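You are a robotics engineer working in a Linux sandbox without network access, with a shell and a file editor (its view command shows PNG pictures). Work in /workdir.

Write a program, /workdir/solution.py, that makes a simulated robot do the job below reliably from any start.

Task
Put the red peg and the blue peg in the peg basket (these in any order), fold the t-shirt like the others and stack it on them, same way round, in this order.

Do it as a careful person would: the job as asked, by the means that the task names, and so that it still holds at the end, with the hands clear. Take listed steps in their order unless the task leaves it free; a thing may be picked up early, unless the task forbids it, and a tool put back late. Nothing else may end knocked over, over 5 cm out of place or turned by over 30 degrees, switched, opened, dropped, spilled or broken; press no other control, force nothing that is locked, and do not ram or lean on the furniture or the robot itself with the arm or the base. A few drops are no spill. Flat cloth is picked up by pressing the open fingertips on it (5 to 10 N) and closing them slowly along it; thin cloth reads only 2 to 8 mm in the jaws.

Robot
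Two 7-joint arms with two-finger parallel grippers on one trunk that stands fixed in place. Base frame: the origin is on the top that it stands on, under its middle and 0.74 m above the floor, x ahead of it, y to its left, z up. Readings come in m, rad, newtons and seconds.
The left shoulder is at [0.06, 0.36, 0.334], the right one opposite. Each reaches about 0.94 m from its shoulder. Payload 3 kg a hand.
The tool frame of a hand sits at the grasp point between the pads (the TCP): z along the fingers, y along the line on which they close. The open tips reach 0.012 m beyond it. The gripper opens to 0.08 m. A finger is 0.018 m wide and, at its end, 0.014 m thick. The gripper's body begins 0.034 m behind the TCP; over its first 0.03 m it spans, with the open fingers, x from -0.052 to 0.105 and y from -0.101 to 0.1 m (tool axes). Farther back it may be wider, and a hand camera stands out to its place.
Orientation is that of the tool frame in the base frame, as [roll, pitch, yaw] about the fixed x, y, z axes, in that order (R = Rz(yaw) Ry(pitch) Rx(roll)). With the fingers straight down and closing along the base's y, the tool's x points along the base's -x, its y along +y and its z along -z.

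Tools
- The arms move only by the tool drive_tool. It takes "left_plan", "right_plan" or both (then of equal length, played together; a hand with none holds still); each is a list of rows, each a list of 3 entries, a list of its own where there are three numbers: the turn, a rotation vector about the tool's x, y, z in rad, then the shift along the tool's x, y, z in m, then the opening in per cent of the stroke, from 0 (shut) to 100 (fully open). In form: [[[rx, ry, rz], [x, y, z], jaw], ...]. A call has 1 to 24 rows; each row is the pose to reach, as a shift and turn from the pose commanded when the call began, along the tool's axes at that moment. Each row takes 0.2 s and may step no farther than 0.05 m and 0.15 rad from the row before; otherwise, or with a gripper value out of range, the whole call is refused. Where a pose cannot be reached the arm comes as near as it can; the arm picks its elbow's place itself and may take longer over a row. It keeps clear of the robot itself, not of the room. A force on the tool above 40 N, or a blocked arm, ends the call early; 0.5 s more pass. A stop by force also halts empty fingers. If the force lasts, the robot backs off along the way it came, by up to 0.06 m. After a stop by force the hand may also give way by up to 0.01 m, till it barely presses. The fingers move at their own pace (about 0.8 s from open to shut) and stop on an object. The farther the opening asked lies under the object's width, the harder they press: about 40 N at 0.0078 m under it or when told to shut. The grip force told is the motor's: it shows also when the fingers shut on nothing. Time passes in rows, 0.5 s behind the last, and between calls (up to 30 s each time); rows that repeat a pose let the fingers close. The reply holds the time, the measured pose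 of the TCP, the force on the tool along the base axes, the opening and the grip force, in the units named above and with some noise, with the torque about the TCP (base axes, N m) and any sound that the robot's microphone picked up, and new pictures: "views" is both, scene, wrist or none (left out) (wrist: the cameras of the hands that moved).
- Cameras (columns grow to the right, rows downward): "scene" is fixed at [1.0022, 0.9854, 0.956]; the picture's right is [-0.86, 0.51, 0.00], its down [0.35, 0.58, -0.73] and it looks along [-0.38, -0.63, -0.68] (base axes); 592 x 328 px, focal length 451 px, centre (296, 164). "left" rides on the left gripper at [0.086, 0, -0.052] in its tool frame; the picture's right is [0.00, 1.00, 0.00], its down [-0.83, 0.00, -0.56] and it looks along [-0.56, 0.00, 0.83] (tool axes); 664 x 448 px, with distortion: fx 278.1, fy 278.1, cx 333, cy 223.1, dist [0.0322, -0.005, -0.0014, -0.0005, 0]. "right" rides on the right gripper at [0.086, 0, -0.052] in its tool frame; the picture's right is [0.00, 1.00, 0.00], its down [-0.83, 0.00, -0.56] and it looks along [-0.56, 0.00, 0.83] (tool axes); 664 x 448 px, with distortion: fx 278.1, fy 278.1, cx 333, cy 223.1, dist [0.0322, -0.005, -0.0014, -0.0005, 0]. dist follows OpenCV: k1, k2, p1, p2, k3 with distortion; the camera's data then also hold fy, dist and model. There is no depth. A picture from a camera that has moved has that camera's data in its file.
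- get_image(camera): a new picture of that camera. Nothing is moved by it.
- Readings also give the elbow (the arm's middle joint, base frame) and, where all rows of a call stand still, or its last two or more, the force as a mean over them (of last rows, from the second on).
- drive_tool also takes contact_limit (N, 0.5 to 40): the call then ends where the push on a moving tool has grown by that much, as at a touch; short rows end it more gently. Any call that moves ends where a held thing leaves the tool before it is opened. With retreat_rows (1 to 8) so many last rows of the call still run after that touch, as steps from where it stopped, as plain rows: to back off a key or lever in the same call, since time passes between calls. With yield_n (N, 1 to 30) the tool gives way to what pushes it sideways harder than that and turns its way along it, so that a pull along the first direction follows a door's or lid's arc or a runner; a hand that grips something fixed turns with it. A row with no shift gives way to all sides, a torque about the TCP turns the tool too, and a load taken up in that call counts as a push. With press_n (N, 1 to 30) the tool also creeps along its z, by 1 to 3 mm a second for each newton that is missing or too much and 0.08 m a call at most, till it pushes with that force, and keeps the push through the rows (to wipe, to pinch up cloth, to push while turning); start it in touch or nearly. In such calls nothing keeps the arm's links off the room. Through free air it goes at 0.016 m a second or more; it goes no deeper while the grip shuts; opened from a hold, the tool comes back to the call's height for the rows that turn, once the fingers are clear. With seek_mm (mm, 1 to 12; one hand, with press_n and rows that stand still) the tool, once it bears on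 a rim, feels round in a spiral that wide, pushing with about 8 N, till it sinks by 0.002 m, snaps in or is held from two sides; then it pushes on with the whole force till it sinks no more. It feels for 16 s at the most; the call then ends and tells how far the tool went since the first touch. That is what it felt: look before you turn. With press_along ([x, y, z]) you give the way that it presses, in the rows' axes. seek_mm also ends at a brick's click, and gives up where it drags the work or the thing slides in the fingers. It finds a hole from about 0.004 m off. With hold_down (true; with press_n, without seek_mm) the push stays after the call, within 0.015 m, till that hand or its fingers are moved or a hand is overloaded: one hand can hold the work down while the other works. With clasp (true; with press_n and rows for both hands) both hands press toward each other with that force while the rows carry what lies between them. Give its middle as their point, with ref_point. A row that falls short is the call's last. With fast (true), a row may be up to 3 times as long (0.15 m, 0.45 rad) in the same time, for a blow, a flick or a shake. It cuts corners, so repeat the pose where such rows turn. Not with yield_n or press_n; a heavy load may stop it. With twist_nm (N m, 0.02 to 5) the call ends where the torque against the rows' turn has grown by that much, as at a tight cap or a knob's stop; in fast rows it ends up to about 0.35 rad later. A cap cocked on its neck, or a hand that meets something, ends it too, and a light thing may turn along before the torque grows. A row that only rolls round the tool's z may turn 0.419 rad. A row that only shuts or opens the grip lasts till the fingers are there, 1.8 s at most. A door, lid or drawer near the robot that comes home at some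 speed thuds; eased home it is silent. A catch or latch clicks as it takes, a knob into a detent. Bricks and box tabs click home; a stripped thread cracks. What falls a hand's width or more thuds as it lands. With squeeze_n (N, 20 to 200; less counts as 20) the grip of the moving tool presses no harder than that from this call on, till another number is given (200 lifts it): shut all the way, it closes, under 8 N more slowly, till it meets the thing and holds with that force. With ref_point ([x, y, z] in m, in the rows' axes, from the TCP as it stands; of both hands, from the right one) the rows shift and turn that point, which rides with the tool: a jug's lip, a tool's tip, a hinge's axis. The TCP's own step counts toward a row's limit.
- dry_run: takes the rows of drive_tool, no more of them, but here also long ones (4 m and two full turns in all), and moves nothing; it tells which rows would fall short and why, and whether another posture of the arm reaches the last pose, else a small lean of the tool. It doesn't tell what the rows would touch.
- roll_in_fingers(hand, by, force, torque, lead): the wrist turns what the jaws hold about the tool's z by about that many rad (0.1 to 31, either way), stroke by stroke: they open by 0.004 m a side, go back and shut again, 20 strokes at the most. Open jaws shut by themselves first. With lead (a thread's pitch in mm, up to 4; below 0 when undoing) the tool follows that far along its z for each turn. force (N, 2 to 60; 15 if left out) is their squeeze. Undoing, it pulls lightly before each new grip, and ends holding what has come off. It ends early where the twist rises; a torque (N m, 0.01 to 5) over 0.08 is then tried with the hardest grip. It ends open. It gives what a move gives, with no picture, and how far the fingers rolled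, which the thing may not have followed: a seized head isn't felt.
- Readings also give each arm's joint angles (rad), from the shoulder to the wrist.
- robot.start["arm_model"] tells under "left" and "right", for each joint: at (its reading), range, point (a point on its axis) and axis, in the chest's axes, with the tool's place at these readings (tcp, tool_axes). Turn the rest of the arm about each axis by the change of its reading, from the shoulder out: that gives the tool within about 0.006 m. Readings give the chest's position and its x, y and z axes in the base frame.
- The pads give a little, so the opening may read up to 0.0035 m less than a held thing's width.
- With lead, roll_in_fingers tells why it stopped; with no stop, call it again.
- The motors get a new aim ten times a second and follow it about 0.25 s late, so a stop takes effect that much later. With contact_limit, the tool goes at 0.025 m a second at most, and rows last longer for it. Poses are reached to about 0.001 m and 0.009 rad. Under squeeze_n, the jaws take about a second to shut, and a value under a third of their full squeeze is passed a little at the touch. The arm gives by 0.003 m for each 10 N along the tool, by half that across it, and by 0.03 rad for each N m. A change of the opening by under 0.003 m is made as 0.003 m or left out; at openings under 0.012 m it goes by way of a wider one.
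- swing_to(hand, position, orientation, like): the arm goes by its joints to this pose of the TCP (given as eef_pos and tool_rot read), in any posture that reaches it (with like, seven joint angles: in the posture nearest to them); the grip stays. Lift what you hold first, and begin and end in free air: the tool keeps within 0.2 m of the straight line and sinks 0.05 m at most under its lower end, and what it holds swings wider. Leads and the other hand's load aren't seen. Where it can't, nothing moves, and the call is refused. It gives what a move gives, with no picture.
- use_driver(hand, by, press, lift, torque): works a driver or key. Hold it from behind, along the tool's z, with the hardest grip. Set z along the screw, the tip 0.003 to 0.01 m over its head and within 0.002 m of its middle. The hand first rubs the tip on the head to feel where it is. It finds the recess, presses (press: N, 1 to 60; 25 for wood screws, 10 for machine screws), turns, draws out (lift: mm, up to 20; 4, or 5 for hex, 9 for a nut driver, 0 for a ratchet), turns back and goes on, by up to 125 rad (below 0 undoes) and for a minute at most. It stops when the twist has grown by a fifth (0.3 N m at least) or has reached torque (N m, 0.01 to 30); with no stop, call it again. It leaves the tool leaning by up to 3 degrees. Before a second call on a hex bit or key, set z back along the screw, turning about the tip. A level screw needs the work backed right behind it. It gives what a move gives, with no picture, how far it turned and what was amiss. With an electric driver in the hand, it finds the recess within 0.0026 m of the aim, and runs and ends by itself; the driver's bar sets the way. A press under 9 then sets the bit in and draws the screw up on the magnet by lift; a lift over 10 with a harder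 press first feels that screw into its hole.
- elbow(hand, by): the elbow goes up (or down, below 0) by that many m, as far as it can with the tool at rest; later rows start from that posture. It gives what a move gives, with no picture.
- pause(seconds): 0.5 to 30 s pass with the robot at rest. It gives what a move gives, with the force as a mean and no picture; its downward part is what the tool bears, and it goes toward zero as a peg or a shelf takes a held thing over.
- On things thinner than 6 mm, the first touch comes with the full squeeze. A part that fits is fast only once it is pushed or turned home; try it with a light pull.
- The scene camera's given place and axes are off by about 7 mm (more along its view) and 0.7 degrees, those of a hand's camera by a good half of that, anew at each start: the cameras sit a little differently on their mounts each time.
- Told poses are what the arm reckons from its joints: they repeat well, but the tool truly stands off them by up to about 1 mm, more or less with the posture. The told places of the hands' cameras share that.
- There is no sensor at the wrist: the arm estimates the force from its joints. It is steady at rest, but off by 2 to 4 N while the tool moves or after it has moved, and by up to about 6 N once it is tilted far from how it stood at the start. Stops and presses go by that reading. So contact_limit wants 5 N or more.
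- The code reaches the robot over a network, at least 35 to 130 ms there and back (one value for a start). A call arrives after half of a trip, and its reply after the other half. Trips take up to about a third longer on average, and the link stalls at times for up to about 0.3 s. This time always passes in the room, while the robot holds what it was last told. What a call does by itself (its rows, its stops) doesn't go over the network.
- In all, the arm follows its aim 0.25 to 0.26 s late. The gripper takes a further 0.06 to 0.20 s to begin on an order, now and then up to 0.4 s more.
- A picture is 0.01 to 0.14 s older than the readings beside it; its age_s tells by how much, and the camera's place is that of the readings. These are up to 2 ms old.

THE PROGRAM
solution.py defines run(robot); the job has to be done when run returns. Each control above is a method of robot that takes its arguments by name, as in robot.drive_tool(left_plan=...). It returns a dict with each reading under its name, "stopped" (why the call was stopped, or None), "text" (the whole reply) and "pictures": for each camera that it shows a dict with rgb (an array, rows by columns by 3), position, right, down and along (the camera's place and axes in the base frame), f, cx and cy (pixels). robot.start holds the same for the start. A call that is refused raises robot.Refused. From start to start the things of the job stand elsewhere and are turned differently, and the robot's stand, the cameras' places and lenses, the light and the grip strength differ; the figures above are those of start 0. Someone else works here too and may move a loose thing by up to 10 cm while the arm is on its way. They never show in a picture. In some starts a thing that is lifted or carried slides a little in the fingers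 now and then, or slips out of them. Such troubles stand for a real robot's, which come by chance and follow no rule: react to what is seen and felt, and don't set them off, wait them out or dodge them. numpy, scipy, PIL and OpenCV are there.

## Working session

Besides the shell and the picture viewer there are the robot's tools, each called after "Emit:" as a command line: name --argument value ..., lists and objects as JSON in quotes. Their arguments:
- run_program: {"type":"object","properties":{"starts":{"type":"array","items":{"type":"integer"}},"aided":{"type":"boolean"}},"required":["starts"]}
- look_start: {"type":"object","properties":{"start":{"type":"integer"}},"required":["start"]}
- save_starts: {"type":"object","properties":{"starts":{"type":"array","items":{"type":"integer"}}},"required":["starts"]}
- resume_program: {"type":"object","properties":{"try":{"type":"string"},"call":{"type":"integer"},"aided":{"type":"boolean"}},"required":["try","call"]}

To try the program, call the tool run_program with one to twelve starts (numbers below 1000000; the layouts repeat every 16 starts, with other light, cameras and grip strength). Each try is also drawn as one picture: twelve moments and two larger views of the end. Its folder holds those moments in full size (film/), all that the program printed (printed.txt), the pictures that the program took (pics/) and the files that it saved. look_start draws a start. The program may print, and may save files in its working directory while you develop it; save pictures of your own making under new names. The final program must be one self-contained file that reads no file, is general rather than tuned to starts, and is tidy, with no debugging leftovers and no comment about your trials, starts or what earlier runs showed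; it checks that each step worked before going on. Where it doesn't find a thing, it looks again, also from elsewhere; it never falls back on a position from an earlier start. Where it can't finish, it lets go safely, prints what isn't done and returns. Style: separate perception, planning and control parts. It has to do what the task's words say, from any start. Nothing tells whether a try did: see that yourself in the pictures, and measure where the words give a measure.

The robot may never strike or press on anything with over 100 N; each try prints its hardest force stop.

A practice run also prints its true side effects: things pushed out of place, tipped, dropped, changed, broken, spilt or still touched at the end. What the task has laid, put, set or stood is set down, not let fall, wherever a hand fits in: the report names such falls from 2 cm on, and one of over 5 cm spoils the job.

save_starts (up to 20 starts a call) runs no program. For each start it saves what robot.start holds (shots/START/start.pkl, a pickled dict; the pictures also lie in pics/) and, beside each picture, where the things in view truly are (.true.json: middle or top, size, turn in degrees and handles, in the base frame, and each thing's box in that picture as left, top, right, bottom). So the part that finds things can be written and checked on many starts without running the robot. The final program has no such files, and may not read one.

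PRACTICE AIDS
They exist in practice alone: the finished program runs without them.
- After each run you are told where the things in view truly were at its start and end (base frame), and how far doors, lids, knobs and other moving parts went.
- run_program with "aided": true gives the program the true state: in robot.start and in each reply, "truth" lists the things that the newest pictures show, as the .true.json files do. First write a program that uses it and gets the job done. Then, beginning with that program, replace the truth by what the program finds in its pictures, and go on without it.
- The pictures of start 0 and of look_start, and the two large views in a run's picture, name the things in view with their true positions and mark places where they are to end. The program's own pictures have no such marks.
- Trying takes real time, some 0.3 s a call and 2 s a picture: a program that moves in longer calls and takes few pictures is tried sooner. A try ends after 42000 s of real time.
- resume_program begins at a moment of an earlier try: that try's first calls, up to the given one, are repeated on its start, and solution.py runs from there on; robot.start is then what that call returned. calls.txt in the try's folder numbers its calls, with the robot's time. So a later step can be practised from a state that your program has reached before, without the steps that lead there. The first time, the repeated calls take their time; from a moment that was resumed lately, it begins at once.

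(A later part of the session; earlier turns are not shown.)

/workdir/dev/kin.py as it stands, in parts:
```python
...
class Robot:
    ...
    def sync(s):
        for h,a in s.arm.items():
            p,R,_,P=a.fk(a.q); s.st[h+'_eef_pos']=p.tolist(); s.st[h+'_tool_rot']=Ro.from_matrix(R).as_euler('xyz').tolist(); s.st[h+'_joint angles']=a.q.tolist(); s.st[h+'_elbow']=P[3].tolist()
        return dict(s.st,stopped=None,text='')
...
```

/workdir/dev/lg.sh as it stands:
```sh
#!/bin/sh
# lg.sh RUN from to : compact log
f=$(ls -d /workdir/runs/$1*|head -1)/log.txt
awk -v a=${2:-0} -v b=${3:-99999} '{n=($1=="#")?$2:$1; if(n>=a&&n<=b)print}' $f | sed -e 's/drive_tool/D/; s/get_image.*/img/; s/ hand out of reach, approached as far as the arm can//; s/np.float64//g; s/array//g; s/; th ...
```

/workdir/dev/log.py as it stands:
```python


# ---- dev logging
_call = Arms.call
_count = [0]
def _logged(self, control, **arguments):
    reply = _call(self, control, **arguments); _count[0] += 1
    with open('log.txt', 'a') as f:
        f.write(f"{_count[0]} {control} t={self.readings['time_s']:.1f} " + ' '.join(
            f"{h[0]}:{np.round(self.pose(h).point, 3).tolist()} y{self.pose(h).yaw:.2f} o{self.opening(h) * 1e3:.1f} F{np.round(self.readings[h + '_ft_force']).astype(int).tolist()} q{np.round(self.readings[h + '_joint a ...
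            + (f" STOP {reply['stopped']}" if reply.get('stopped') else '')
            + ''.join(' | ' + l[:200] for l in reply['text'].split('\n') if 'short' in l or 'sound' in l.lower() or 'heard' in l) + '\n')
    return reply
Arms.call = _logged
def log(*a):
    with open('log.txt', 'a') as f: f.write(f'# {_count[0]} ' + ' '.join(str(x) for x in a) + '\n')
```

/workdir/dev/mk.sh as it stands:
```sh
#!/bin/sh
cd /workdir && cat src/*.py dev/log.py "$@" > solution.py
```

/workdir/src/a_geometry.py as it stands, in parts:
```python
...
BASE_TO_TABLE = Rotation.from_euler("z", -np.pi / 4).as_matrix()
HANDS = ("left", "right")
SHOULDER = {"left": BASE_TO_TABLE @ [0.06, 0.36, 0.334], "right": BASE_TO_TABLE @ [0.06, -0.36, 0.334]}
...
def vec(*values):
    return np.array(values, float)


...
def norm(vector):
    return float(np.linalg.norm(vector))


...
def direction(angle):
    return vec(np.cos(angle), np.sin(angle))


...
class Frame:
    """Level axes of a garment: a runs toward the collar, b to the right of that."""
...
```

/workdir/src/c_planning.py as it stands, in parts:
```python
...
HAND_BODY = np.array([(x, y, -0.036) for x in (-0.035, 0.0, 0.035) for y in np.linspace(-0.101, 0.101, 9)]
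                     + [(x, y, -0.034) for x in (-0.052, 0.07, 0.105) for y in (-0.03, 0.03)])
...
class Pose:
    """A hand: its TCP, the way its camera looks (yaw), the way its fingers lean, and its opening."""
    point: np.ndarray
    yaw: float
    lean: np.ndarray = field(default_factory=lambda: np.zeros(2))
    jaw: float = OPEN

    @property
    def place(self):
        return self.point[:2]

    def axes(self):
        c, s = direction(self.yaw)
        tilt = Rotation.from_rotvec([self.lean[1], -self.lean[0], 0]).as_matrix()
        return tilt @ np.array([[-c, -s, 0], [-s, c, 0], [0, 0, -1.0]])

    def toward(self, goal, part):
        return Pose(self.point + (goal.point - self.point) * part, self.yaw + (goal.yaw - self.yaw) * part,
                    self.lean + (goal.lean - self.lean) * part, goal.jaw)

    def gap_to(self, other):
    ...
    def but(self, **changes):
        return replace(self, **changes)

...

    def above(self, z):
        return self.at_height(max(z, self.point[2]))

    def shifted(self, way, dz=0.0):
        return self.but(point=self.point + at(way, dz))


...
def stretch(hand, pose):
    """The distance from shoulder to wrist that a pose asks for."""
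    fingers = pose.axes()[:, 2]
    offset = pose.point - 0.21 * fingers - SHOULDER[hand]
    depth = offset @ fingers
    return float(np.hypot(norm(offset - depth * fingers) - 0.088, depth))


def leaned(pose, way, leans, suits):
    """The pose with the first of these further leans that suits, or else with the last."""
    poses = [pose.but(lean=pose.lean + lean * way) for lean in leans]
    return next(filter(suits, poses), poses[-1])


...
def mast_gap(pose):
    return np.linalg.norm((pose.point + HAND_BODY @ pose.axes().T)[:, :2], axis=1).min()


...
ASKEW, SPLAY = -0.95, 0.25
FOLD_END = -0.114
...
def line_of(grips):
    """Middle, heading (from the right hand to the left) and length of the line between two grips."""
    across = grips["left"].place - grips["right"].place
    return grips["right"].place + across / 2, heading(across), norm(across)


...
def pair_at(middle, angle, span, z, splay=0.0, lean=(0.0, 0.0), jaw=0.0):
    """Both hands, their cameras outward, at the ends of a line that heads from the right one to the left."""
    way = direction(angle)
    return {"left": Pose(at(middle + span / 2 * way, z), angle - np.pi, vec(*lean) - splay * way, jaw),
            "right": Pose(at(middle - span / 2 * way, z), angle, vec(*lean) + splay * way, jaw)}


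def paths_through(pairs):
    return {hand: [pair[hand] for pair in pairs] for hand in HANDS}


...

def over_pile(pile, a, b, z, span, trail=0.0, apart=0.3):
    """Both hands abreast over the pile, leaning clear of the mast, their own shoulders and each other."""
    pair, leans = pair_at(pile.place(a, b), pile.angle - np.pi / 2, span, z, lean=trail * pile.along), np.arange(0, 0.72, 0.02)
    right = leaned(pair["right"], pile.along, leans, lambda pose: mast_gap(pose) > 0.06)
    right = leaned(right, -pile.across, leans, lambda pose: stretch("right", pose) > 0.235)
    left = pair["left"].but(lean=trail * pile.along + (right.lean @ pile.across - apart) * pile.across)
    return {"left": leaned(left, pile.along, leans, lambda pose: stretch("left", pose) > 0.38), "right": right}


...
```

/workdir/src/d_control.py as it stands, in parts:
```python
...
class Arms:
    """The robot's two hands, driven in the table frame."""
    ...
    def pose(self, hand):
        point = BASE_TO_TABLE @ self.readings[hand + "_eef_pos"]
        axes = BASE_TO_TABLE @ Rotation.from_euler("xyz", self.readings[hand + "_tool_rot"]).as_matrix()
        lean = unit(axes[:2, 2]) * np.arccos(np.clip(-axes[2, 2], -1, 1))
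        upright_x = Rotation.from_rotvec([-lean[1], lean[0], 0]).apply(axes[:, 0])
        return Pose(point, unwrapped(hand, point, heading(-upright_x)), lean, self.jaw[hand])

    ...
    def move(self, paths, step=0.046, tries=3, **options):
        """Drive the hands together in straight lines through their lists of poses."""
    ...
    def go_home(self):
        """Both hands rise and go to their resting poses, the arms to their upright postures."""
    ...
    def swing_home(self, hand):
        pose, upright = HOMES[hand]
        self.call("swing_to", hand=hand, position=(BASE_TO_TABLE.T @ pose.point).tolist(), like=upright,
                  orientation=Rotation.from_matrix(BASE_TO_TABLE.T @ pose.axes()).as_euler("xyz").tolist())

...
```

```bash
cd /workdir && python - <<'E'
s=open('src/c_planning.py').read()
i=s.index('def over_pile')
s=s[:i]+'''def over_pile(pile, a, b, z, span, trail=0.0, wrist_gap=0.22):
    """Both hands abreast over the pile, leaning clear of the mast, their own shoulders and each other."""
    pair, leans = pair_at(pile.place(a, b), pile.angle - np.pi / 2, span, z, lean=trail * pile.along), np.arange(0, 0.72, 0.05)

    def cost(pose):
        cramped = max(0.06 - mast_gap(pose), 0) + max(0.25 - stretch("right", pose), 0)
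        return norm(pose.lean - trail * pile.along + 0.3 * pile.across) + 20 * cramped

    right = min((pair["right"].but(lean=back * pile.along - aside * pile.across) for back in leans for aside in leans), key=cost)
    left = pair["left"].but(lean=trail * pile.along + (right.lean @ pile.across - 0.05) * pile.across)
    left = leaned(left, pile.along, leans, lambda pose: stretch("left", pose) > 0.4)
    return {"left": leaned(left, -pile.across, leans, lambda pose: norm(pose.wrist - right.wrist) > wrist_gap), "right": right}


def way_to_pile(pile, grips, along):
    """The way on which two hands lift the bundle by its fold, turn it, and lay it on the pile collar first."""
    middle, angle, span = line_of(grips)
    return [[pair_at(middle + 0.02 * along, angle - 0.1, span, 0.08, SPLAY),
             pair_at(middle + 0.06 * along, 1.7, span, 0.2, SPLAY), pair_at(vec(0.44, -0.23), 1.3, span, 0.32, SPLAY)],
            [pair_at(vec(0.33, -0.21), 0.7, span, 0.34, SPLAY), over_pile(pile, 0.08, 0.07, 0.34, span)],
            [over_pile(pile, 0.115, 0, 0.33, span), over_pile(pile, 0.115, 0, 0.295, span)],
            [over_pile(pile, 0.07, 0, 0.25, span), over_pile(pile, 0.02, 0, 0.2, span, 0.1, 0.2)],
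            [over_pile(pile, -0.07, 0, 0.11, span, 0.3, 0.18), over_pile(pile, FOLD_END, 0, 0.073, span, 0.4, 0.0)]]


'''
s=s.replace('''    def axes(self):
        c, s''','''    @property
    def wrist(self):
        return self.point - 0.21 * self.axes()[:, 2]

    def axes(self):
        c, s''')
s=s.replace("offset = pose.point - 0.21 * fingers - SHOULDER[hand]","offset = pose.wrist - SHOULDER[hand]")
open('src/c_planning.py','w').write(s)
E
sh dev/mk.sh && time python /tmp/k3.py
```

```text
0.131 -0.261 81 L q2min -0.58 q3 0.38 q6min 0.44 | R q4max 2.92 q3 0.57 q2min -0.63 .7,.0/.3,.0 .6,.3/.3,.0 .6,.3/.3,.0 .6,.2/.3,.0 .6,.1/.3,.1 .6,.3/.4,.3 .4,.4/.3,.4 mast 0.071
0.115 -0.27 103 L q2min -0.58 q3 0.38 q6min 0.44 | R q4max 2.92 q3 0.51 q2min -0.85 .6,.4/.3,.0 .5,.5/.3,.0 .5,.6/.3,.0 .6,.5/.3,.0 .6,.3/.4,.1 .5,.3/.3,.3 .4,.4/.3,.4 mast 0.075
0.093 -0.249 84 L q2min -0.58 q3 0.38 q6min 0.44 | R q4max 2.96 q3 0.57 q2min -0.75 .6,.1/.3,.0 1.0,.4/.6,.4 1.0,.4/.6,.4 .6,.3/.3,.0 .6,.1/.4,0 .6,.3/.5,.4 .4,.4/.4,.4 mast 0.060
0.034 -0.256 65 L q2min -0.58 q3 0.38 q6min 0.44 | R q4max 3.04 q3 0.56 q2min -0.83 .7,.0/.3,0 .9,0/.6,.2 1.0,.0/.6,.2 .8,0/.4,.0 1.0,.1/.7,.0 .8,.3/.7,.0 .7,.4/.7,.7 mast 0.060
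0.075 -0.268 90 L q2min -0.58 q3 0.38 q6min 0.44 | R q4max 2.96 q3 0.55 q2min -0.91 .6,.2/.3,.0 .6,.3/.3,.0 .6,.4/.3,.0 .7,.3/.4,.0 .8,.1/.5,.1 .7,.3/.5,.4 .4,.4/.4,.5 mast 0.052
0.068 -0.245 65 L q2min -0.58 q3 0.38 q6min 0.44 | R q4max 3.00 q3 0.61 q2min -0.79 .7,.0/.3,0 .7,.0/.3,.2 .7,.1/.3,.2 .6,.0/.3,0 .8,.1/.6,0 .8,.3/.7,.0 .7,.4/.7,.7 mast 0.059
0.113 -0.24 94 L q2min -0.58 q3 0.38 q6min 0.44 | R q4max 2.93 q3 0.57 q2min -0.71 .6,.3/.3,.0 .8,.6/.4,.5 .8,.6/.4,.5 .5,.5/.3,.0 .5,.3/.3,.1 .5,.3/.3,.3 .3,.4/.3,.4 mast 0.060
0.127 -0.268 66 L q2min -0.58 q3 0.38 q6min 0.44 | R q4max 2.93 q3 0.58 q2min -0.55 .7,0/.3,0 .7,0/.3,0 .7,.1/.3,0 .7,0/.3,0 .6,.1/.3,.1 .7,.3/.6,.3 .6,.4/.5,.5 mast 0.073
0.06 -0.24 105 L q2min -0.58 q3 0.38 q6min 0.44 | R q4max 2.95 q3 0.56 q2min -1.04 .5,.6/.3,.0 .4,.7/.3,.0 .4,.7/.3,.0 .5,.7/.4,0 .8,.6/.6,.2 .6,.3/.5,.4 .4,.4/.3,.4 mast 0.051
0.036 -0.245 85 L q2min -0.58 q3 0.38 q6min 0.44 | R q4max 2.97 q3 0.61 q2min -0.98 .6,.2/.3,.0 1.0,.4/.6,.6 .6,.4/.3,.0 .8,.4/.5,.0 1.0,.2/.7,.1 .8,.3/.7,.6 .6,.4/.6,.6 mast 0.028
0.04 -0.28 68 L q2min -0.58 q3 0.38 q6min 0.44 | R q4max 3.02 q3 0.52 q2min -0.89 .7,.0/.3,0 .7,.0/.4,.1 .8,.0/.4,.1 .7,.0/.4,.0 1.0,.1/.7,.0 .8,.3/.7,.7 .8,.4/.7,.6 mast 0.059
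0.04 -0.27 105 L q2min -0.58 q3 0.38 q6min 0.44 | R q4max 2.95 q3 0.52 q2min -1.17 .6,.5/.3,.0 .5,.5/.3,.0 .5,.7/.4,.0 .8,.7/.6,0 .9,.5/.7,.2 .7,.3/.5,.4 .4,.4/.3,.4 mast 0.086
real	0m5.111s
user	0m4.863s
sys	0m0.191s
```

```bash
cd /workdir && python - <<'E'
s=open('src/c_planning.py').read()
s=s.replace('cramped = max(0.06 - mast_gap(pose), 0) + max','cramped = 4 * max(0.055 - mast_gap(pose), 0) + max')
open('src/c_planning.py','w').write(s)
E
cat > dev/r4.py <<'E'
def gaps(arms):
    out = []
    for h in HANDS:
        p = arms.pose(h); pts = [SHOULDER[h][:2], (BASE_TO_TABLE @ arms.readings[h + '_elbow'])[:2], (p.point - 0.21 * p.axes()[:, 2])[:2]]
        arm = min(norm(a + (b - a) * t) for a, b in zip(pts, pts[1:]) for t in np.linspace(0, 1, 20))
        out.append((round(arm, 2), round(np.linalg.norm((p.point + HAND_BODY @ p.axes().T)[:, :2], axis=1).min(), 3)))
    return out
def run(robot):
    arms = Arms(robot); arms.go_home()
    relay = vec(0.42, -0.275); along = direction(ASKEW + np.pi / 2); angle = ASKEW + np.pi + 0.06; span = 0.16
    for u, v, deg in ((.034,-.256,65),(.131,-.261,81),(.115,-.27,103),(.093,-.249,84),(.075,-.268,90),(.068,-.245,65),(.113,-.24,94),(.127,-.268,66),(.06,-.24,105),(.036,-.245,85),(.04,-.28,68),(.04,-.27,105)):
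        pile = Frame(vec(u, v), np.radians(deg)); grips = pair_at(relay, angle, span, 0.022, SPLAY, 0.13 * along)
        worst = [9, 9, 9, 9]; notes = []
        try:
            arms.move(paths_through([pair_at(relay, 1.0, 0.3, 0.2, SPLAY), pair_at(relay, angle - 0.25, span + 0.06, 0.1, SPLAY), pair_at(relay, angle, span, 0.06, SPLAY), grips]))
            for leg in way_to_pile(pile, grips, along):
                arms.move(paths_through(leg), step=0.032)
                notes.append('/'.join(f"{arms.readings[h + '_joint angles'][2]:.1f}" for h in HANDS))
                if 'short' in arms.readings['text']: notes.append('SHORT')
                worst = np.minimum(worst, np.ravel(gaps(arms)))
            notes.append('end ' + str([np.round(arms.readings[h + '_joint angles'], 1)[:4].tolist() for h in HANDS]))
            arms.move({h: [arms.pose(h).shifted(0.05 * pile.across - 0.05 * pile.along, 0.12)] for h in HANDS})
        except Setback as s: notes.append('FAIL ' + str(s)[:70])
        print(u, v, deg, 'mast', np.array(worst).tolist(), ' '.join(notes).replace(', ', ','))
        arms.go_home()
E
sh dev/mk.sh dev/r4.py
```

```text
(no output)
```

Emit:
resume_program --try "010_start10" --call 7

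```text
start 10: the program ran to its end; ended at 375 s after 115 calls; force stops 0; side effects: none; picture: runs/025_start10/film.png
truly, at the start (base frame, m): red peg middle [0.763, 0.289, 0.018], turned 29.0 degrees; peg basket top [0.708, 0.425, 0.015], turned -146.0 degrees; blue peg middle [0.813, 0.323, 0.018], turned 38.0 degrees; yellow t-shirt middle [0.446, 0.119, 0.035], its own corners (two of the hem, then the upper outer ends) [[0.5, 0.059, 0.002], [0.434, 0.1, 0.001], [0.504, 0.201, 0.001], [0.438, 0.025, 0.003]], the middle of its top edge [0.419, 0.221, 0.002], 17% lying open; peg basket middle [0.708, 0.425, 0.033], turned -146.0 degrees
truly, at the end (base frame, m): red peg middle [0.763, 0.289, 0.018], turned 29.0 degrees; peg basket top [0.708, 0.425, 0.015], turned -146.0 degrees; blue peg middle [0.813, 0.323, 0.018], turned 38.0 degrees; yellow t-shirt middle [0.521, 0.681, 0.034], its own corners (two of the hem, then the upper outer ends) [[0.563, 0.746, 0.002], [0.538, 0.69, 0.031], [0.459, 0.706, 0.001], [0.588, 0.682, 0.005]], the middle of its top edge [0.432, 0.657, 0.002], 15% lying open
truly, parts that move: second window handle turns from 0 (shut) to 90 (open) degrees: 0 at the start, 0 to 0 on the way, 0 at the end
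0.034 -0.256 65 mast [0.28, 0.233, 0.2, 0.055] 0.0/0.3 -0.1/0.5 -0.1/0.5 0.0/0.5 1.3/1.9 SHORT end [[0.3,1.6,1.3,1.2],[-1.6,-0.3,1.9,3.0]]
0.131 -0.261 81 mast [0.3, 0.253, 0.17, 0.07] -0.1/0.3 -0.4/0.5 -0.3/0.6 -0.2/0.5 0.4/0.1 end [[0.5,0.8,0.4,1.6],[0.3,0.0,0.1,2.9]]
0.115 -0.27 103 mast [0.29, 0.172, 0.17, 0.074] -0.1/0.3 -0.2/0.5 -0.1/0.6 -0.1/0.5 0.3/0.2 end [[0.5,0.7,0.3,1.8],[0.1,0.1,0.2,2.7]]
0.093 -0.249 84 mast [0.29, 0.221, 0.18, 0.056] -0.2/0.4 -0.4/0.6 -0.4/0.5 -0.3/0.7 0.5/0.4 end [[0.5,0.8,0.5,1.7],[0.0,0.0,0.4,2.9]]
0.075 -0.268 90 mast [0.28, 0.175, 0.17, 0.056] -0.2/0.6 -0.4/0.7 -0.3/0.7 -0.3/0.8 0.5/0.5 end [[0.5,0.8,0.5,1.7],[-0.2,0.0,0.5,2.9]]
0.068 -0.245 65 mast [0.27, 0.232, 0.15, 0.056] -0.1/0.7 -0.4/0.8 -0.3/0.8 -0.2/1.0 FAIL a hand fell short of its goal
0.113 -0.24 94 mast [0.3, 0.201, 0.14, 0.055] 0.0/0.9 -0.2/0.9 -0.1/0.8 -0.0/1.0 0.5/1.3 end [[0.4,0.7,0.5,1.9],[-0.9,0.1,1.3,2.9]]
0.127 -0.268 66 mast [0.3, 0.29, 0.18, 0.074] 0.1/0.3 -0.1/0.5 -0.0/0.6 0.1/0.5 0.7/0.1 end [[0.5,1.1,0.7,1.3],[0.2,0.0,0.1,2.9]]
0.06 -0.24 105 mast [0.25, 0.108, 0.16, 0.053] -0.1/0.3 -0.1/0.6 0.0/0.5 -0.0/0.5 0.4/0.3 end [[0.5,0.6,0.4,2.0],[0.1,0.0,0.3,2.9]]
0.036 -0.245 85 mast [0.28, 0.186, 0.17, 0.055] -0.1/0.5 -0.2/0.6 -0.3/0.5 -0.2/0.7 0.7/0.3 end [[0.4,0.9,0.7,1.7],[-0.1,0.1,0.3,2.9]]
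0.04 -0.28 68 mast [0.27, 0.225, 0.19, 0.056] -0.1/0.6 -0.2/0.6 -0.1/0.7 -0.1/0.8 0.6/0.3 end [[0.6,1.2,0.6,1.1],[-0.3,0.1,0.3,2.9]] FAIL a hand fell short of its goal
0.04 -0.27 105 mast [0.25, 0.113, 0.16, 0.086] -0.1/0.4 -0.1/0.5 -0.0/0.6 -0.1/0.5 0.4/0.3 end [[0.5,0.7,0.4,1.9],[-0.0,-0.0,0.3,2.9]]
```

```bash
cd /workdir; grep -n "short" runs/025_start10/log.txt | sed -e 's/drive_tool/D/; s/ F\[[^]]*\]//g; s/ o[0-9.]*//g' | cut -c1-330; sh dev/lg.sh 025 1 8 260 | sed -e 's/ F\[[^]]*\]//g; s/ o[0-9.]*//g'; grep -h "r:\[-0.0" runs/014_start3/log.txt | sed -e 's/drive_tool/D/; s/ F\[[^]]*\]//g; s/ o[0-9.]*//g' | cut -c1-300 | tail -5
```

```text
9:9 D t=47.7 l:[0.059,-0.393,0.073] y-3.57 q[0.3,1.6,1.3,1.2,-0.6,1.6,-1.4] r:[-0.085,-0.322,0.076] y-0.44 q[-1.6,-0.3,1.9,3.0,0.8,1.2,-1.0] | right handutf reach, approached as far as the arm can: row 2 (row 2: the arm would meet the robot's body; short by 0.005 m and 0.052 rad)
10:10 D t=50.5 l:[0.079,-0.448,0.173] y-3.57 q[0.7,1.5,1.5,0.4,-0.7,2.0,-1.5] r:[-0.062,-0.388,0.197] y-0.44 q[-2.3,0.5,2.1,2.8,-0.0,1.5,-0.2] | left handutf reach, approached as far as the arm can: row 4 (row 4: the arm is stretched; short by 0.024 m and 0.0 rad)
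57:57 D t=192.9 l:[0.109,-0.348,0.105] y-3.57 q[1.4,0.9,-0.6,1.5,1.0,1.7,-2.4] r:[-0.034,-0.275,0.109] y-0.44 q[-0.3,-0.3,1.1,2.9,0.6,1.1,-0.1] | right handutf reach, approached as far as the arm can: row 3 (row 3: the arm would meet thether arm; short by 0.008 m and 0.087 rad)
58:58 D t=194.3 l:[0.108,-0.348,0.103] y-3.58 q[1.4,0.9,-0.6,1.5,1.0,1.7,-2.4] r:[-0.035,-0.276,0.109] y-0.44 q[-0.3,-0.3,1.1,2.9,0.6,1.1,-0.1] | right handutf reach, approached as far as the arm can: row 2 (row 2: the arm would meet thether arm; short by 0.008 m and 0.105 rad)
59:59 D t=195.9 l:[0.128,-0.346,0.159] y-3.46 q[1.4,0.8,-0.7,1.6,0.9,1.7,-2.2] r:[-0.034,-0.28,0.142] y-0.44 q[-0.2,-0.5,1.0,2.9,0.6,1.3,-0.2] | right handutf reach, approached as far as the arm can: row 2 (row 2: the arm would meet thether arm; short by 0.02 m and 0.035 rad)
78:78 D t=257.5 l:[0.177,-0.466,0.185] y-3.55 q[0.7,1.3,0.6,0.5,-0.1,2.0,-1.8] r:[0.032,-0.405,0.192] y-0.43 q[0.1,-0.2,0.0,2.7,0.4,1.3,-0.4] | left handutf reach, approached as far as the arm can: row 4 (row 4: the arm is stretched; short by 0.01 m and 0.0 rad)
105:105 D t=341.9 l:[0.089,-0.455,0.147] y-3.52 q[0.8,1.4,0.6,0.4,0.0,1.9,-1.7] r:[-0.057,-0.404,0.164] y-0.39 q[-0.1,-0.1,0.0,2.8,0.2,1.4,-0.6] | left handutf reach, approached as far as the arm can: row 3 (row 3: the arm is stretched; short by 0.018 m and 0.0 rad)
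1 D t=23.1 l:[0.46,-0.312,0.461] y-1.57 q[0.3,0.4,0.4,1.1,-0.3,2.2,-0.2] r:[0.03,-0.66,0.3] y-0.79 q[-0.1,-0.3,-0.1,2.5,-0.0,1.0,-0.2]
2 D t=26.4 l:[0.499,-0.16,0.218] y-2.10 q[0.1,-0.2,0.2,2.7,0.4,0.7,-1.3] r:[0.317,-0.419,0.206] y0.88 q[0.4,0.1,0.1,2.3,0.3,0.7,-1.4]
3 D t=30.1 l:[0.369,-0.213,0.022] y-0.89 q[0.6,0.4,-0.1,2.5,-1.3,0.2,1.7] r:[0.47,-0.337,0.021] y2.25 q[0.4,0.9,0.3,1.5,0.0,0.8,-2.4]
4 D t=33.8 l:[0.461,-0.153,0.321] y-1.84 q[0.3,-0.5,0.0,2.7,0.2,0.8,-0.9] r:[0.417,-0.307,0.319] y1.30 q[0.5,0.2,0.3,1.8,0.2,1.0,-1.5]
5 D t=37.4 l:[0.204,-0.246,0.341] y-3.58 q[0.8,-0.1,-0.1,2.2,0.6,1.4,-2.2] r:[0.059,-0.18,0.341] y-0.44 q[0.5,-0.8,0.5,2.6,0.5,1.5,0.4]
6 D t=39.0 l:[0.155,-0.186,0.295] y-3.58 q[0.8,-0.0,-0.1,2.3,0.8,1.5,-2.4] r:[0.01,-0.117,0.296] y-0.43 q[0.6,-0.7,0.5,2.7,0.7,1.6,0.4]
7 D t=40.8 l:[0.115,-0.271,0.2] y-3.58 q[0.9,0.4,0.0,2.0,0.9,1.4,-2.4] r:[-0.03,-0.204,0.199] y-0.43 q[0.5,-0.5,0.5,2.9,0.6,1.4,0.2]
8 D t=46.3 l:[0.061,-0.385,0.08] y-3.58 q[0.3,1.4,1.2,1.3,-0.4,1.5,-1.5] r:[-0.084,-0.318,0.081] y-0.44 q[-1.3,-0.3,1.7,3.0,0.8,1.2,-0.9] STOP stopped in row 10 (left hand): the arm was blocked (arm near thether arm)
8 D t=22.8 l:[0.117,-0.275,0.199] y-3.55 q[-0.1,1.1,1.3,1.9,-0.3,1.5,-1.4] r:[-0.026,-0.214,0.2] y-0.40 q[0.5,-0.6,0.2,3.0,0.7,1.4,-0.2]
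9 D t=24.5 l:[0.082,-0.357,0.11] y-3.55 q[0.2,1.3,1.1,1.4,-0.4,1.5,-1.4] r:[-0.06,-0.296,0.111] y-0.40 q[-0.6,-0.4,1.2,3.0,0.8,1.3,-0.7]
10 D t=25.5 l:[0.066,-0.397,0.075] y-3.55 q[0.4,1.4,1.1,1.1,-0.4,1.6,-1.5] r:[-0.077,-0.335,0.075] y-0.40 q[-1.0,-0.1,1.3,3.0,0.5,1.0,-0.6]
```

```bash
cd /workdir && python - <<'E'
s=open('src/c_planning.py').read()
i=s.index('def over_pile')
s=s[:i]+'''def over_pile(pile, a, b, z, span, wrist_gap=0.22):
    """Both hands abreast over the pile, leaning clear of the mast, their own shoulders and each other."""
    pair, leans = pair_at(pile.place(a, b), pile.angle - np.pi / 2, span, z), np.arange(0, 0.66, 0.05)

    def cost(pose):
        cramped = 4 * max(0.055 - mast_gap(pose), 0) + max(0.25 - stretch("right", pose), 0)
        return norm(pose.lean + 0.3 * pile.across) + 20 * cramped

    right = min((pair["right"].but(lean=back * pile.along - aside * pile.across) for back in leans for aside in leans), key=cost)
    left = pair["left"].but(lean=right.lean @ pile.across * pile.across)
    left = leaned(left, pile.along, leans, lambda pose: stretch("left", pose) > 0.4)
    return {"left": leaned(left, -pile.across, leans, lambda pose: norm(pose.wrist - right.wrist) > wrist_gap), "right": right}


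def way_to_pile(pile, grips, along):
    """The way on which two hands lift the bundle by its fold, turn it, and lay it on the pile collar first."""
    middle, angle, span = line_of(grips)
    level = pile.angle - np.pi / 2
    last = pair_at(pile.place(FOLD_END, 0), level, span, 0.073, lean=0.4 * pile.along)["right"]
    lean = leaned(last, -pile.across, np.arange(0.35, 0.66, 0.05), lambda pose: stretch("right", pose) > 0.245).lean
    return [[pair_at(middle + 0.02 * along, angle - 0.1, span, 0.08, SPLAY),
             pair_at(middle + 0.06 * along, 1.7, span, 0.2, SPLAY), pair_at(vec(0.44, -0.23), 1.3, span, 0.32, SPLAY)],
            [pair_at(vec(0.33, -0.21), 0.7, span, 0.34, SPLAY), over_pile(pile, 0.08, 0.07, 0.34, span)],
            [over_pile(pile, 0.115, 0, 0.33, span), over_pile(pile, 0.115, 0, 0.295, span)],
            [over_pile(pile, 0.07, 0, 0.25, span), over_pile(pile, 0.02, 0, 0.2, span, 0.19)],
            [pair_at(pile.place(-0.07, 0), level, span, 0.11, 0.03, lean), pair_at(pile.place(FOLD_END, 0), level, span, 0.073, 0.0, lean)]]


'''
s=s.replace('''    def above(self, z):''','''    def drawn_back(self, length):
        return self.but(point=self.point - length * self.axes()[:, 2])

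    def above(self, z):''')
open('src/c_planning.py','w').write(s)
s=open('dev/r4.py').read()
s=s.replace("arms.move({h: [arms.pose(h).shifted(0.05 * pile.across - 0.05 * pile.along, 0.12)] for h in HANDS})","arms.move({h: [arms.pose(h).drawn_back(0.05)] for h in HANDS})")
s=s.replace("        arms.go_home()\n","        n = _count[0]; arms.go_home(); print('home', _count[0] - n); arms.swing_home('left'); arms.swing_home('right')\n")
open('dev/r4.py','w').write(s)
E
sh dev/mk.sh && python /tmp/k3.py; sh dev/mk.sh dev/r4.py
```

```text
0.131 -0.261 81 L q2min -0.58 q3 0.38 q6min 0.44 | R q4max 2.95 q3 0.57 q2min -0.63 .7,.0/.3,.0 .6,.2/.3,.0 .6,.3/.3,.0 .6,.2/.3,.0 .5,.1/.3,.0 .4,.4/.3,.4 .4,.4/.4,.4 mast 0.071
0.115 -0.27 103 L q2min -0.58 q3 0.38 q6min 0.44 | R q4max 2.92 q3 0.51 q2min -0.85 .6,.4/.3,.0 .5,.5/.3,.0 .5,.6/.3,.0 .6,.5/.3,.0 .5,.3/.4,.0 .4,.4/.3,.4 .3,.4/.3,.4 mast 0.075
0.093 -0.249 84 L q2min -0.58 q3 0.38 q6min 0.44 | R q4max 3.01 q3 0.57 q2min -0.75 .7,.1/.3,.0 .8,.4/.4,.4 .8,.4/.4,.4 .6,.3/.3,.0 .5,.2/.4,0 .4,.4/.4,.4 .4,.4/.4,.4 mast 0.056
a hand fell short of its goal
0.034 -0.256 65 L q2min -0.58 q3 0.38 q6min 0.44 | R q4max 3.04 q3 0.56 q2min -0.83 .7,.0/.3,0 1.0,.0/.6,.2 1.0,.0/.6,.2 .8,.0/.4,.0 .8,.0/.7,.0 .7,.4/.6,.4 .6,.4/.6,.4 mast 0.056
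0.075 -0.268 90 L q2min -0.58 q3 0.38 q6min 0.44 | R q4max 3.03 q3 0.52 q2min -0.92 .6,.2/.3,.0 .6,.3/.3,.1 .6,.4/.3,.1 .7,.3/.4,.0 .7,.1/.5,.0 .4,.4/.3,.4 .3,.4/.3,.4 mast 0.056
0.068 -0.245 65 L q2min -0.58 q3 0.38 q6min 0.44 | R q4max 3.04 q3 0.61 q2min -0.80 .7,.0/.3,0 .7,.1/.3,.1 .7,.2/.3,.1 .6,.1/.3,0 .8,.0/.6,0 .7,.4/.6,.4 .6,.4/.6,.4 mast 0.056
0.113 -0.24 94 L q2min -0.58 q3 0.38 q6min 0.44 | R q4max 2.96 q3 0.57 q2min -0.78 .6,.3/.3,.0 .7,.5/.3,.4 .6,.6/.3,.4 .5,.4/.3,.0 .4,.3/.3,.0 .4,.4/.3,.4 .3,.4/.3,.4 mast 0.055
0.127 -0.268 66 L q2min -0.58 q3 0.38 q6min 0.44 | R q4max 2.96 q3 0.58 q2min -0.55 .7,0/.3,0 .7,0/.3,0 .7,.1/.3,0 .7,0/.3,0 .5,0/.3,0 .5,.4/.5,.4 .5,.4/.5,.4 mast 0.073
0.06 -0.24 105 L q2min -0.58 q3 0.38 q6min 0.44 | R q4max 3.00 q3 0.56 q2min -1.18 .5,.6/.3,.0 .4,.5/.2,.1 .5,.7/.3,.1 .6,.7/.4,0 .6,.6/.6,0 .4,.4/.3,.4 .4,.4/.4,.4 mast 0.053
0.036 -0.245 85 L q2min -0.58 q3 0.38 q6min 0.44 | R q4max 3.02 q3 0.54 q2min -0.87 .6,.2/.3,.0 .9,.4/.6,.6 1.1,.6/.7,.5 .8,.3/.5,.0 .8,.2/.7,0 .7,.4/.6,.4 .6,.4/.6,.4 mast 0.055
0.04 -0.28 68 L q2min -0.58 q3 0.38 q6min 0.44 | R q4max 3.04 q3 0.52 q2min -0.87 .7,.0/.3,0 .7,.0/.4,.1 .8,.1/.4,.1 .7,.0/.4,.0 .8,0/.7,.0 .7,.4/.6,.4 .6,.4/.6,.4 mast 0.057
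0.04 -0.27 105 L q2min -0.58 q3 0.38 q6min 0.44 | R q4max 3.01 q3 0.52 q2min -1.17 .6,.4/.3,.0 .6,.5/.3,.0 .5,.6/.4,.0 .8,.6/.6,0 .9,.5/.7,.2 .4,.4/.3,.4 .4,.4/.4,.4 mast 0.086
```

Emit:
resume_program --try "010_start10" --call 7

```text
start 10: the program ran to its end; ended at 399 s after 154 calls; force stops 0; side effects: none; picture: runs/026_start10/film.png
truly, at the start (base frame, m): red peg middle [0.763, 0.289, 0.018], turned 29.0 degrees; peg basket top [0.708, 0.425, 0.015], turned -146.0 degrees; blue peg middle [0.813, 0.323, 0.018], turned 38.0 degrees; yellow t-shirt middle [0.446, 0.119, 0.035], its own corners (two of the hem, then the upper outer ends) [[0.5, 0.059, 0.002], [0.434, 0.1, 0.001], [0.504, 0.201, 0.001], [0.438, 0.025, 0.003]], the middle of its top edge [0.419, 0.221, 0.002], 17% lying open; peg basket middle [0.708, 0.425, 0.033], turned -146.0 degrees
truly, at the end (base frame, m): red peg middle [0.763, 0.289, 0.018], turned 29.0 degrees; peg basket top [0.708, 0.425, 0.015], turned -146.0 degrees; blue peg middle [0.813, 0.323, 0.018], turned 38.0 degrees; yellow t-shirt middle [0.521, 0.681, 0.034], its own corners (two of the hem, then the upper outer ends) [[0.563, 0.746, 0.002], [0.538, 0.69, 0.031], [0.459, 0.706, 0.001], [0.588, 0.682, 0.005]], the middle of its top edge [0.432, 0.657, 0.002], 15% lying open
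truly, parts that move: second window handle turns from 0 (shut) to 90 (open) degrees: 0 at the start, 0 to 0 on the way, 0 at the end
0.034 -0.256 65 mast [0.3, 0.232, 0.2, 0.056] 0.0/0.3 -0.1/0.5 -0.1/0.5 1.0/0.5 FAIL a hand fell short of its goal
home 12
0.131 -0.261 81 mast [0.33, 0.253, 0.17, 0.07] -0.1/0.3 -0.4/0.5 -0.3/0.6 -1.7/0.5 FAIL a hand fell short of its goal
home 5
0.115 -0.27 103 mast [0.29, 0.171, 0.17, 0.075] -0.1/0.2 -0.2/0.5 -0.1/0.5 1.0/0.5 0.6/0.2 end [[0.2,0.8,0.6,1.8],[0.2,0.1,0.2,2.7]]
home 1
0.093 -0.249 84 mast [0.31, 0.223, 0.19, 0.056] -0.1/0.3 -0.3/0.5 -0.2/0.4 -1.7/0.5 FAIL a hand fell short of its goal
home 5
0.075 -0.268 90 mast [0.29, 0.176, 0.18, 0.056] -0.0/0.3 -0.1/0.5 -0.1/0.5 1.2/0.5 0.6/0.1 end [[0.4,0.9,0.6,1.7],[0.2,-0.0,0.1,2.9]]
home 1
0.068 -0.245 65 mast [0.3, 0.232, 0.17, 0.055] -0.0/0.3 -0.2/0.5 -0.1/0.6 1.2/0.5 0.7/0.6 end [[0.5,1.1,0.7,1.3],[-0.3,-0.0,0.6,3.0]]
home 1
0.113 -0.24 94 mast [0.31, 0.201, 0.18, 0.054] -0.1/0.2 -0.3/0.5 -0.3/0.4 -1.6/0.6 -1.6/0.2 SHORT end [[2.9,-1.7,-1.6,1.8],[0.3,0.1,0.2,2.8]] FAIL a hand fell short of its goal
home 5
0.127 -0.268 66 mast [0.33, 0.291, 0.18, 0.072] -0.1/0.3 -0.3/0.5 -0.2/0.6 1.1/0.5 0.7/0.1 end [[0.5,1.1,0.7,1.3],[0.3,0.0,0.1,2.9]]
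home 1
0.06 -0.24 105 mast [0.25, 0.107, 0.16, 0.053] -0.0/0.2 -0.1/0.5 0.0/0.5 1.2/0.6 0.7/0.2 end [[0.2,0.7,0.7,2.0],[0.2,0.0,0.2,2.9]]
home 1
0.036 -0.245 85 mast [0.3, 0.186, 0.18, 0.054] -0.1/0.3 -0.2/0.5 -0.2/0.3 1.2/0.5 0.7/0.2 end [[0.4,0.9,0.7,1.7],[0.2,0.0,0.2,2.9]]
home 1
0.04 -0.28 68 mast [0.3, 0.225, 0.2, 0.056] -0.1/0.3 -0.2/0.5 -0.2/0.5 1.0/0.5 0.6/1.1 end [[0.6,1.2,0.6,1.1],[-0.9,-0.0,1.1,3.0]]
home 2
0.04 -0.27 105 mast [0.25, 0.108, 0.16, 0.085] -0.1/0.3 -0.1/0.5 -0.0/0.5 -0.1/0.4 0.5/0.1 end [[0.4,0.7,0.5,1.9],[0.2,0.0,0.1,2.9]]
home 1
```

```bash
cd /workdir && sh dev/lg.sh 026 6 13 420 | sed -e 's/ F\[[^]]*\]//g; s/ o[0-9][0-9.]*//g'; echo; sh dev/lg.sh 025 53 58 420 | sed -e 's/ F\[[^]]*\]//g; s/ o[0-9][0-9.]*//g'; echo; sh dev/lg.sh 014_start3 1 12 300 | sed -e 's/ F\[[^]]*\]//g; s/ o[0-9][0-9.]*//g'; grep -n -A32 "^def run" runs/014_start3/solution.py | tail -34 | cut -c1-220
```

```text
6 D t=40.2 l:[0.155,-0.186,0.294] y-3.57 q[0.9,-0.1,-0.1,2.3,0.8,1.5,-2.4] r:[0.01,-0.117,0.295] y-0.44 q[0.6,-0.7,0.5,2.7,0.7,1.6,0.4]
7 D t=43.6 l:[0.115,-0.271,0.2] y-3.58 q[-0.1,0.5,1.0,2.2,0.5,1.0,-2.2] r:[-0.029,-0.204,0.2] y-0.43 q[0.5,-0.6,0.5,2.9,0.6,1.4,0.2]
8 D t=47.5 l:[0.068,-0.373,0.091] y-3.58 q[0.2,1.5,1.3,1.3,-0.7,1.6,-1.4] r:[-0.074,-0.297,0.099] y-0.44 q[-0.8,-1.2,1.6,3.0,1.2,1.8,-1.0] | right: row 5 (row 5: the arm would meet the robot's body; short by 0.012 m and 0.0 rad)
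9 D t=49.2 l:[0.092,-0.369,0.159] y-3.45 q[0.2,1.3,1.3,1.4,-0.6,1.6,-1.2] r:[-0.069,-0.316,0.149] y-0.46 q[-0.8,-1.2,1.4,3.0,1.0,1.9,-1.0] | right: row 3 (row 3: the arm would meet the robot's body; short by 0.005 m and 0.017 rad)
10 D t=50.5 l:[0.092,-0.369,0.159] y-3.45 q[0.2,1.3,1.3,1.4,-0.6,1.6,-1.2] r:[-0.048,-0.318,0.153] y-0.46 q[-0.7,-1.0,1.3,3.0,1.0,1.7,-0.8] | right: row 1 (row 1: the arm would meet the other arm; short by 0.022 m and 0.0 rad)
11 D t=52.6 l:[0.092,-0.369,0.159] y-3.45 q[0.2,1.3,1.3,1.4,-0.6,1.6,-1.2] r:[-0.015,-0.323,0.16] y-0.46 q[-0.3,-0.4,0.7,2.9,0.6,1.3,-0.5] | right: row 2 (row 2: the arm would meet the other arm; short by 0.031 m and 0.0 rad)
12 D t=53.6 l:[0.092,-0.369,0.159] y-3.45 q[0.2,1.3,1.3,1.4,-0.6,1.6,-1.2] r:[-0.016,-0.323,0.16] y-0.46 q[-0.3,-0.4,0.7,2.9,0.6,1.3,-0.5] | right: row 2 (row 2: the arm would meet the other arm; short by 0.031 m and 0.0 rad)
13 D t=54.4 l:[0.092,-0.369,0.168] y-3.45 q[0.2,1.3,1.3,1.4,-0.6,1.6,-1.2] r:[-0.016,-0.323,0.16] y-0.46 q[-0.3,-0.4,0.7,2.9,0.6,1.3,-0.5] | left: row 1 (row 1: the arm would meet the other arm; short by 0.033 m and 0.0 rad)

53 D t=186.2 l:[0.238,-0.235,0.339] y-3.58 q[1.1,-0.1,-0.4,2.2,0.5,1.4,-2.3] r:[0.093,-0.168,0.342] y-0.43 q[0.1,-0.8,0.8,2.5,0.6,1.6,0.2]
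54 D t=187.8 l:[0.189,-0.175,0.295] y-3.58 q[1.1,-0.2,-0.3,2.4,0.5,1.4,-2.2] r:[0.044,-0.106,0.295] y-0.44 q[0.3,-1.0,0.8,2.7,0.9,1.6,0.2]
55 D t=189.4 l:[0.149,-0.261,0.201] y-3.58 q[1.1,0.3,-0.2,2.1,0.8,1.3,-2.4] r:[0.005,-0.193,0.199] y-0.44 q[0.1,-0.7,1.0,2.8,0.8,1.5,0.0]
56 D t=191.7 l:[0.117,-0.328,0.126] y-3.58 q[1.4,0.8,-0.7,1.7,1.0,1.6,-2.4] r:[-0.027,-0.26,0.127] y-0.43 q[-0.2,-0.4,1.1,2.9,0.7,1.2,-0.1] STOP stopped in row 5 (left hand): the arm was blocked (arm near the other arm)
57 D t=192.9 l:[0.109,-0.348,0.105] y-3.57 q[1.4,0.9,-0.6,1.5,1.0,1.7,-2.4] r:[-0.034,-0.275,0.109] y-0.44 q[-0.3,-0.3,1.1,2.9,0.6,1.1,-0.1] | right: row 3 (row 3: the arm would meet the other arm; short by 0.008 m and 0.087 rad)
58 D t=194.3 l:[0.108,-0.348,0.103] y-3.58 q[1.4,0.9,-0.6,1.5,1.0,1.7,-2.4] r:[-0.035,-0.276,0.109] y-0.44 q[-0.3,-0.3,1.1,2.9,0.6,1.1,-0.1] | right: row 2 (row 2: the arm would meet the other arm; short by 0.008 m and 0.105 rad)

1 D t=3.5 l:[0.461,-0.311,0.459] y-1.57 q[0.2,0.4,0.4,1.1,-0.3,2.2,-0.2] r:[0.101,-0.6,0.3] y-0.79 q[0.2,-0.3,-0.2,2.5,-0.1,1.0,0.1]
2 D t=6.7 l:[0.148,-0.292,0.362] y-1.57 q[0.5,0.4,0.6,1.6,0.0,1.9,0.4] r:[0.101,-0.6,0.3] y-0.79 q[0.2,-0.3,-0.2,2.5,-0.1,1.0,0.1] | left: row 9 (row 9: the arm would meet the other arm; short by 0.009 m and 0.0 rad)
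3 img
4 D t=9.6 l:[0.155,-0.293,0.361] y-1.63 q[0.5,0.3,0.6,1.6,-0.0,1.8,0.3] r:[0.11,-0.582,0.302] y-0.76 q[0.6,-0.4,-0.5,2.5,-0.2,1.0,0.2] | left: row 1 (row 1: the arm would meet the other arm; short by 0.009 m and 0.07 rad)
5 D t=12.8 l:[0.459,-0.313,0.458] y-1.58 q[0.3,0.5,0.4,1.1,-0.3,2.2,-0.2] r:[0.1,-0.6,0.3] y-0.78 q[0.6,-0.4,-0.6,2.5,-0.2,1.0,0.2]
6 D t=17.5 l:[0.405,-0.365,0.33] y-3.54 q[-0.7,0.8,1.6,1.9,-0.8,1.4,-1.6] r:[0.264,-0.305,0.33] y-0.41 q[0.9,-0.2,-0.2,2.3,-0.0,1.0,0.4]
7 D t=21.1 l:[0.156,-0.187,0.299] y-3.55 q[-0.5,1.0,1.7,2.2,-0.2,1.5,-1.3] r:[0.013,-0.127,0.299] y-0.41 q[1.2,-0.7,-0.2,2.9,0.6,1.3,0.4]
8 D t=22.8 l:[0.117,-0.275,0.199] y-3.55 q[-0.1,1.1,1.3,1.9,-0.3,1.5,-1.4] r:[-0.026,-0.214,0.2] y-0.40 q[0.5,-0.6,0.2,3.0,0.7,1.4,-0.2]
9 D t=24.5 l:[0.082,-0.357,0.11] y-3.55 q[0.2,1.3,1.1,1.4,-0.4,1.5,-1.4] r:[-0.06,-0.296,0.111] y-0.40 q[-0.6,-0.4,1.2,3.0,0.8,1.3,-0.7]
10 D t=25.5 l:[0.066,-0.397,0.075] y-3.55 q[0.4,1.4,1.1,1.1,-0.4,1.6,-1.5] r:[-0.077,-0.335,0.075] y-0.40 q[-1.0,-0.1,1.3,3.0,0.5,1.0,-0.6]
11 D t=27.2 l:[0.18,-0.431,0.161] y-3.54 q[0.3,1.3,1.1,0.9,-0.4,1.8,-1.6] r:[0.037,-0.371,0.16] y-0.41 q[-1.0,-0.2,1.2,2.7,0.5,1.4,-0.5]
12 D t=31.3 l:[0.458,-0.312,0.459] y-1.57 q[0.1,0.5,0.7,1.1,-0.4,2.2,-0.1] r:[0.1,-0.6,0.3] y-0.79 q[-1.1,-0.6,1.0,2.4,0.6,1.1,-0.4]
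1189-_call = Arms.call
1190-_count = [0]
1191-def _logged(self, control, **arguments):
1192-    reply = _call(self, control, **arguments); _count[0] += 1
1193-    with open('log.txt', 'a') as f:
1194-        f.write(f"{_count[0]} {control} t={self.readings['time_s']:.1f} " + ' '.join(
1195-            f"{h[0]}:{np.round(self.pose(h).point, 3).tolist()} y{self.pose(h).yaw:.2f} o{self.opening(h) * 1e3:.1f} F{np.round(self.readings[h + '_ft_force']).astype(int).tolist()} q{np.round(self.readings[h + '_jo
1196-            + (f" STOP {reply['stopped']}" if reply.get('stopped') else '')
1197-            + ''.join(' | ' + l[:200] for l in reply['text'].split('\n') if 'short' in l or 'sound' in l.lower() or 'heard' in l) + '\n')
1198-    return reply
1199-Arms.call = _logged
1200-def log(*a):
1201-    with open('log.txt', 'a') as f: f.write(f'# {_count[0]} ' + ' '.join(str(x) for x in a) + '\n')
1202:def run(robot):
1203-    arms = Arms(robot); arms.go_home()
1204-    pile = look_for_pile(arms)[1]; print('pile', pile.origin.round(3), round(np.degrees(pile.angle)))
1205-    def pair(a, c, z, lam, mu):
1206-        lean = -lam * pile.across + mu * pile.along
1207-        return {'left': [Pose(at(pile.place(a, c + 0.08), z), pile.angle - np.pi / 2 - np.pi, lean, 0.)],
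1208-                'right': [Pose(at(pile.place(a, c - 0.075), z), pile.angle - np.pi / 2, lean, 0.)]}
1209-    for lam, mu in ((0.45, 0.3), (0.65, 0.45)):
1210-        try:
1211-            arms.move(pair(0.05, 0.3, 0.33, 0.0, 0.0))
1212-            for a, z in ((0.115, 0.3), (0.02, 0.2), (-0.07, 0.11), (-0.112, 0.075)):
1213-                goal = pair(a, 0, z, lam, mu)
1214-                try: arms.move(goal, step=0.03)
1215-                except Setback as s: print(s)
1216-                r = arms.readings
1217-                print(lam, a, 'r', round(norm(goal['right'][0].place - SHOULDER['right'][:2]), 3), 'err', [round(norm(arms.pose(h).point - goal[h][0].point), 3) for h in HANDS],
1218-                      np.round(r['right_joint angles'], 1).tolist(), 'elb', (BASE_TO_TABLE @ r['right_elbow']).round(2).tolist())
1219-            robot.get_image(camera='scene')
1220-            arms.move(pair(-0.1, 0.12, 0.16, lam, mu))
1221-        except Setback as s: print(s)
1222-        arms.go_home()
```

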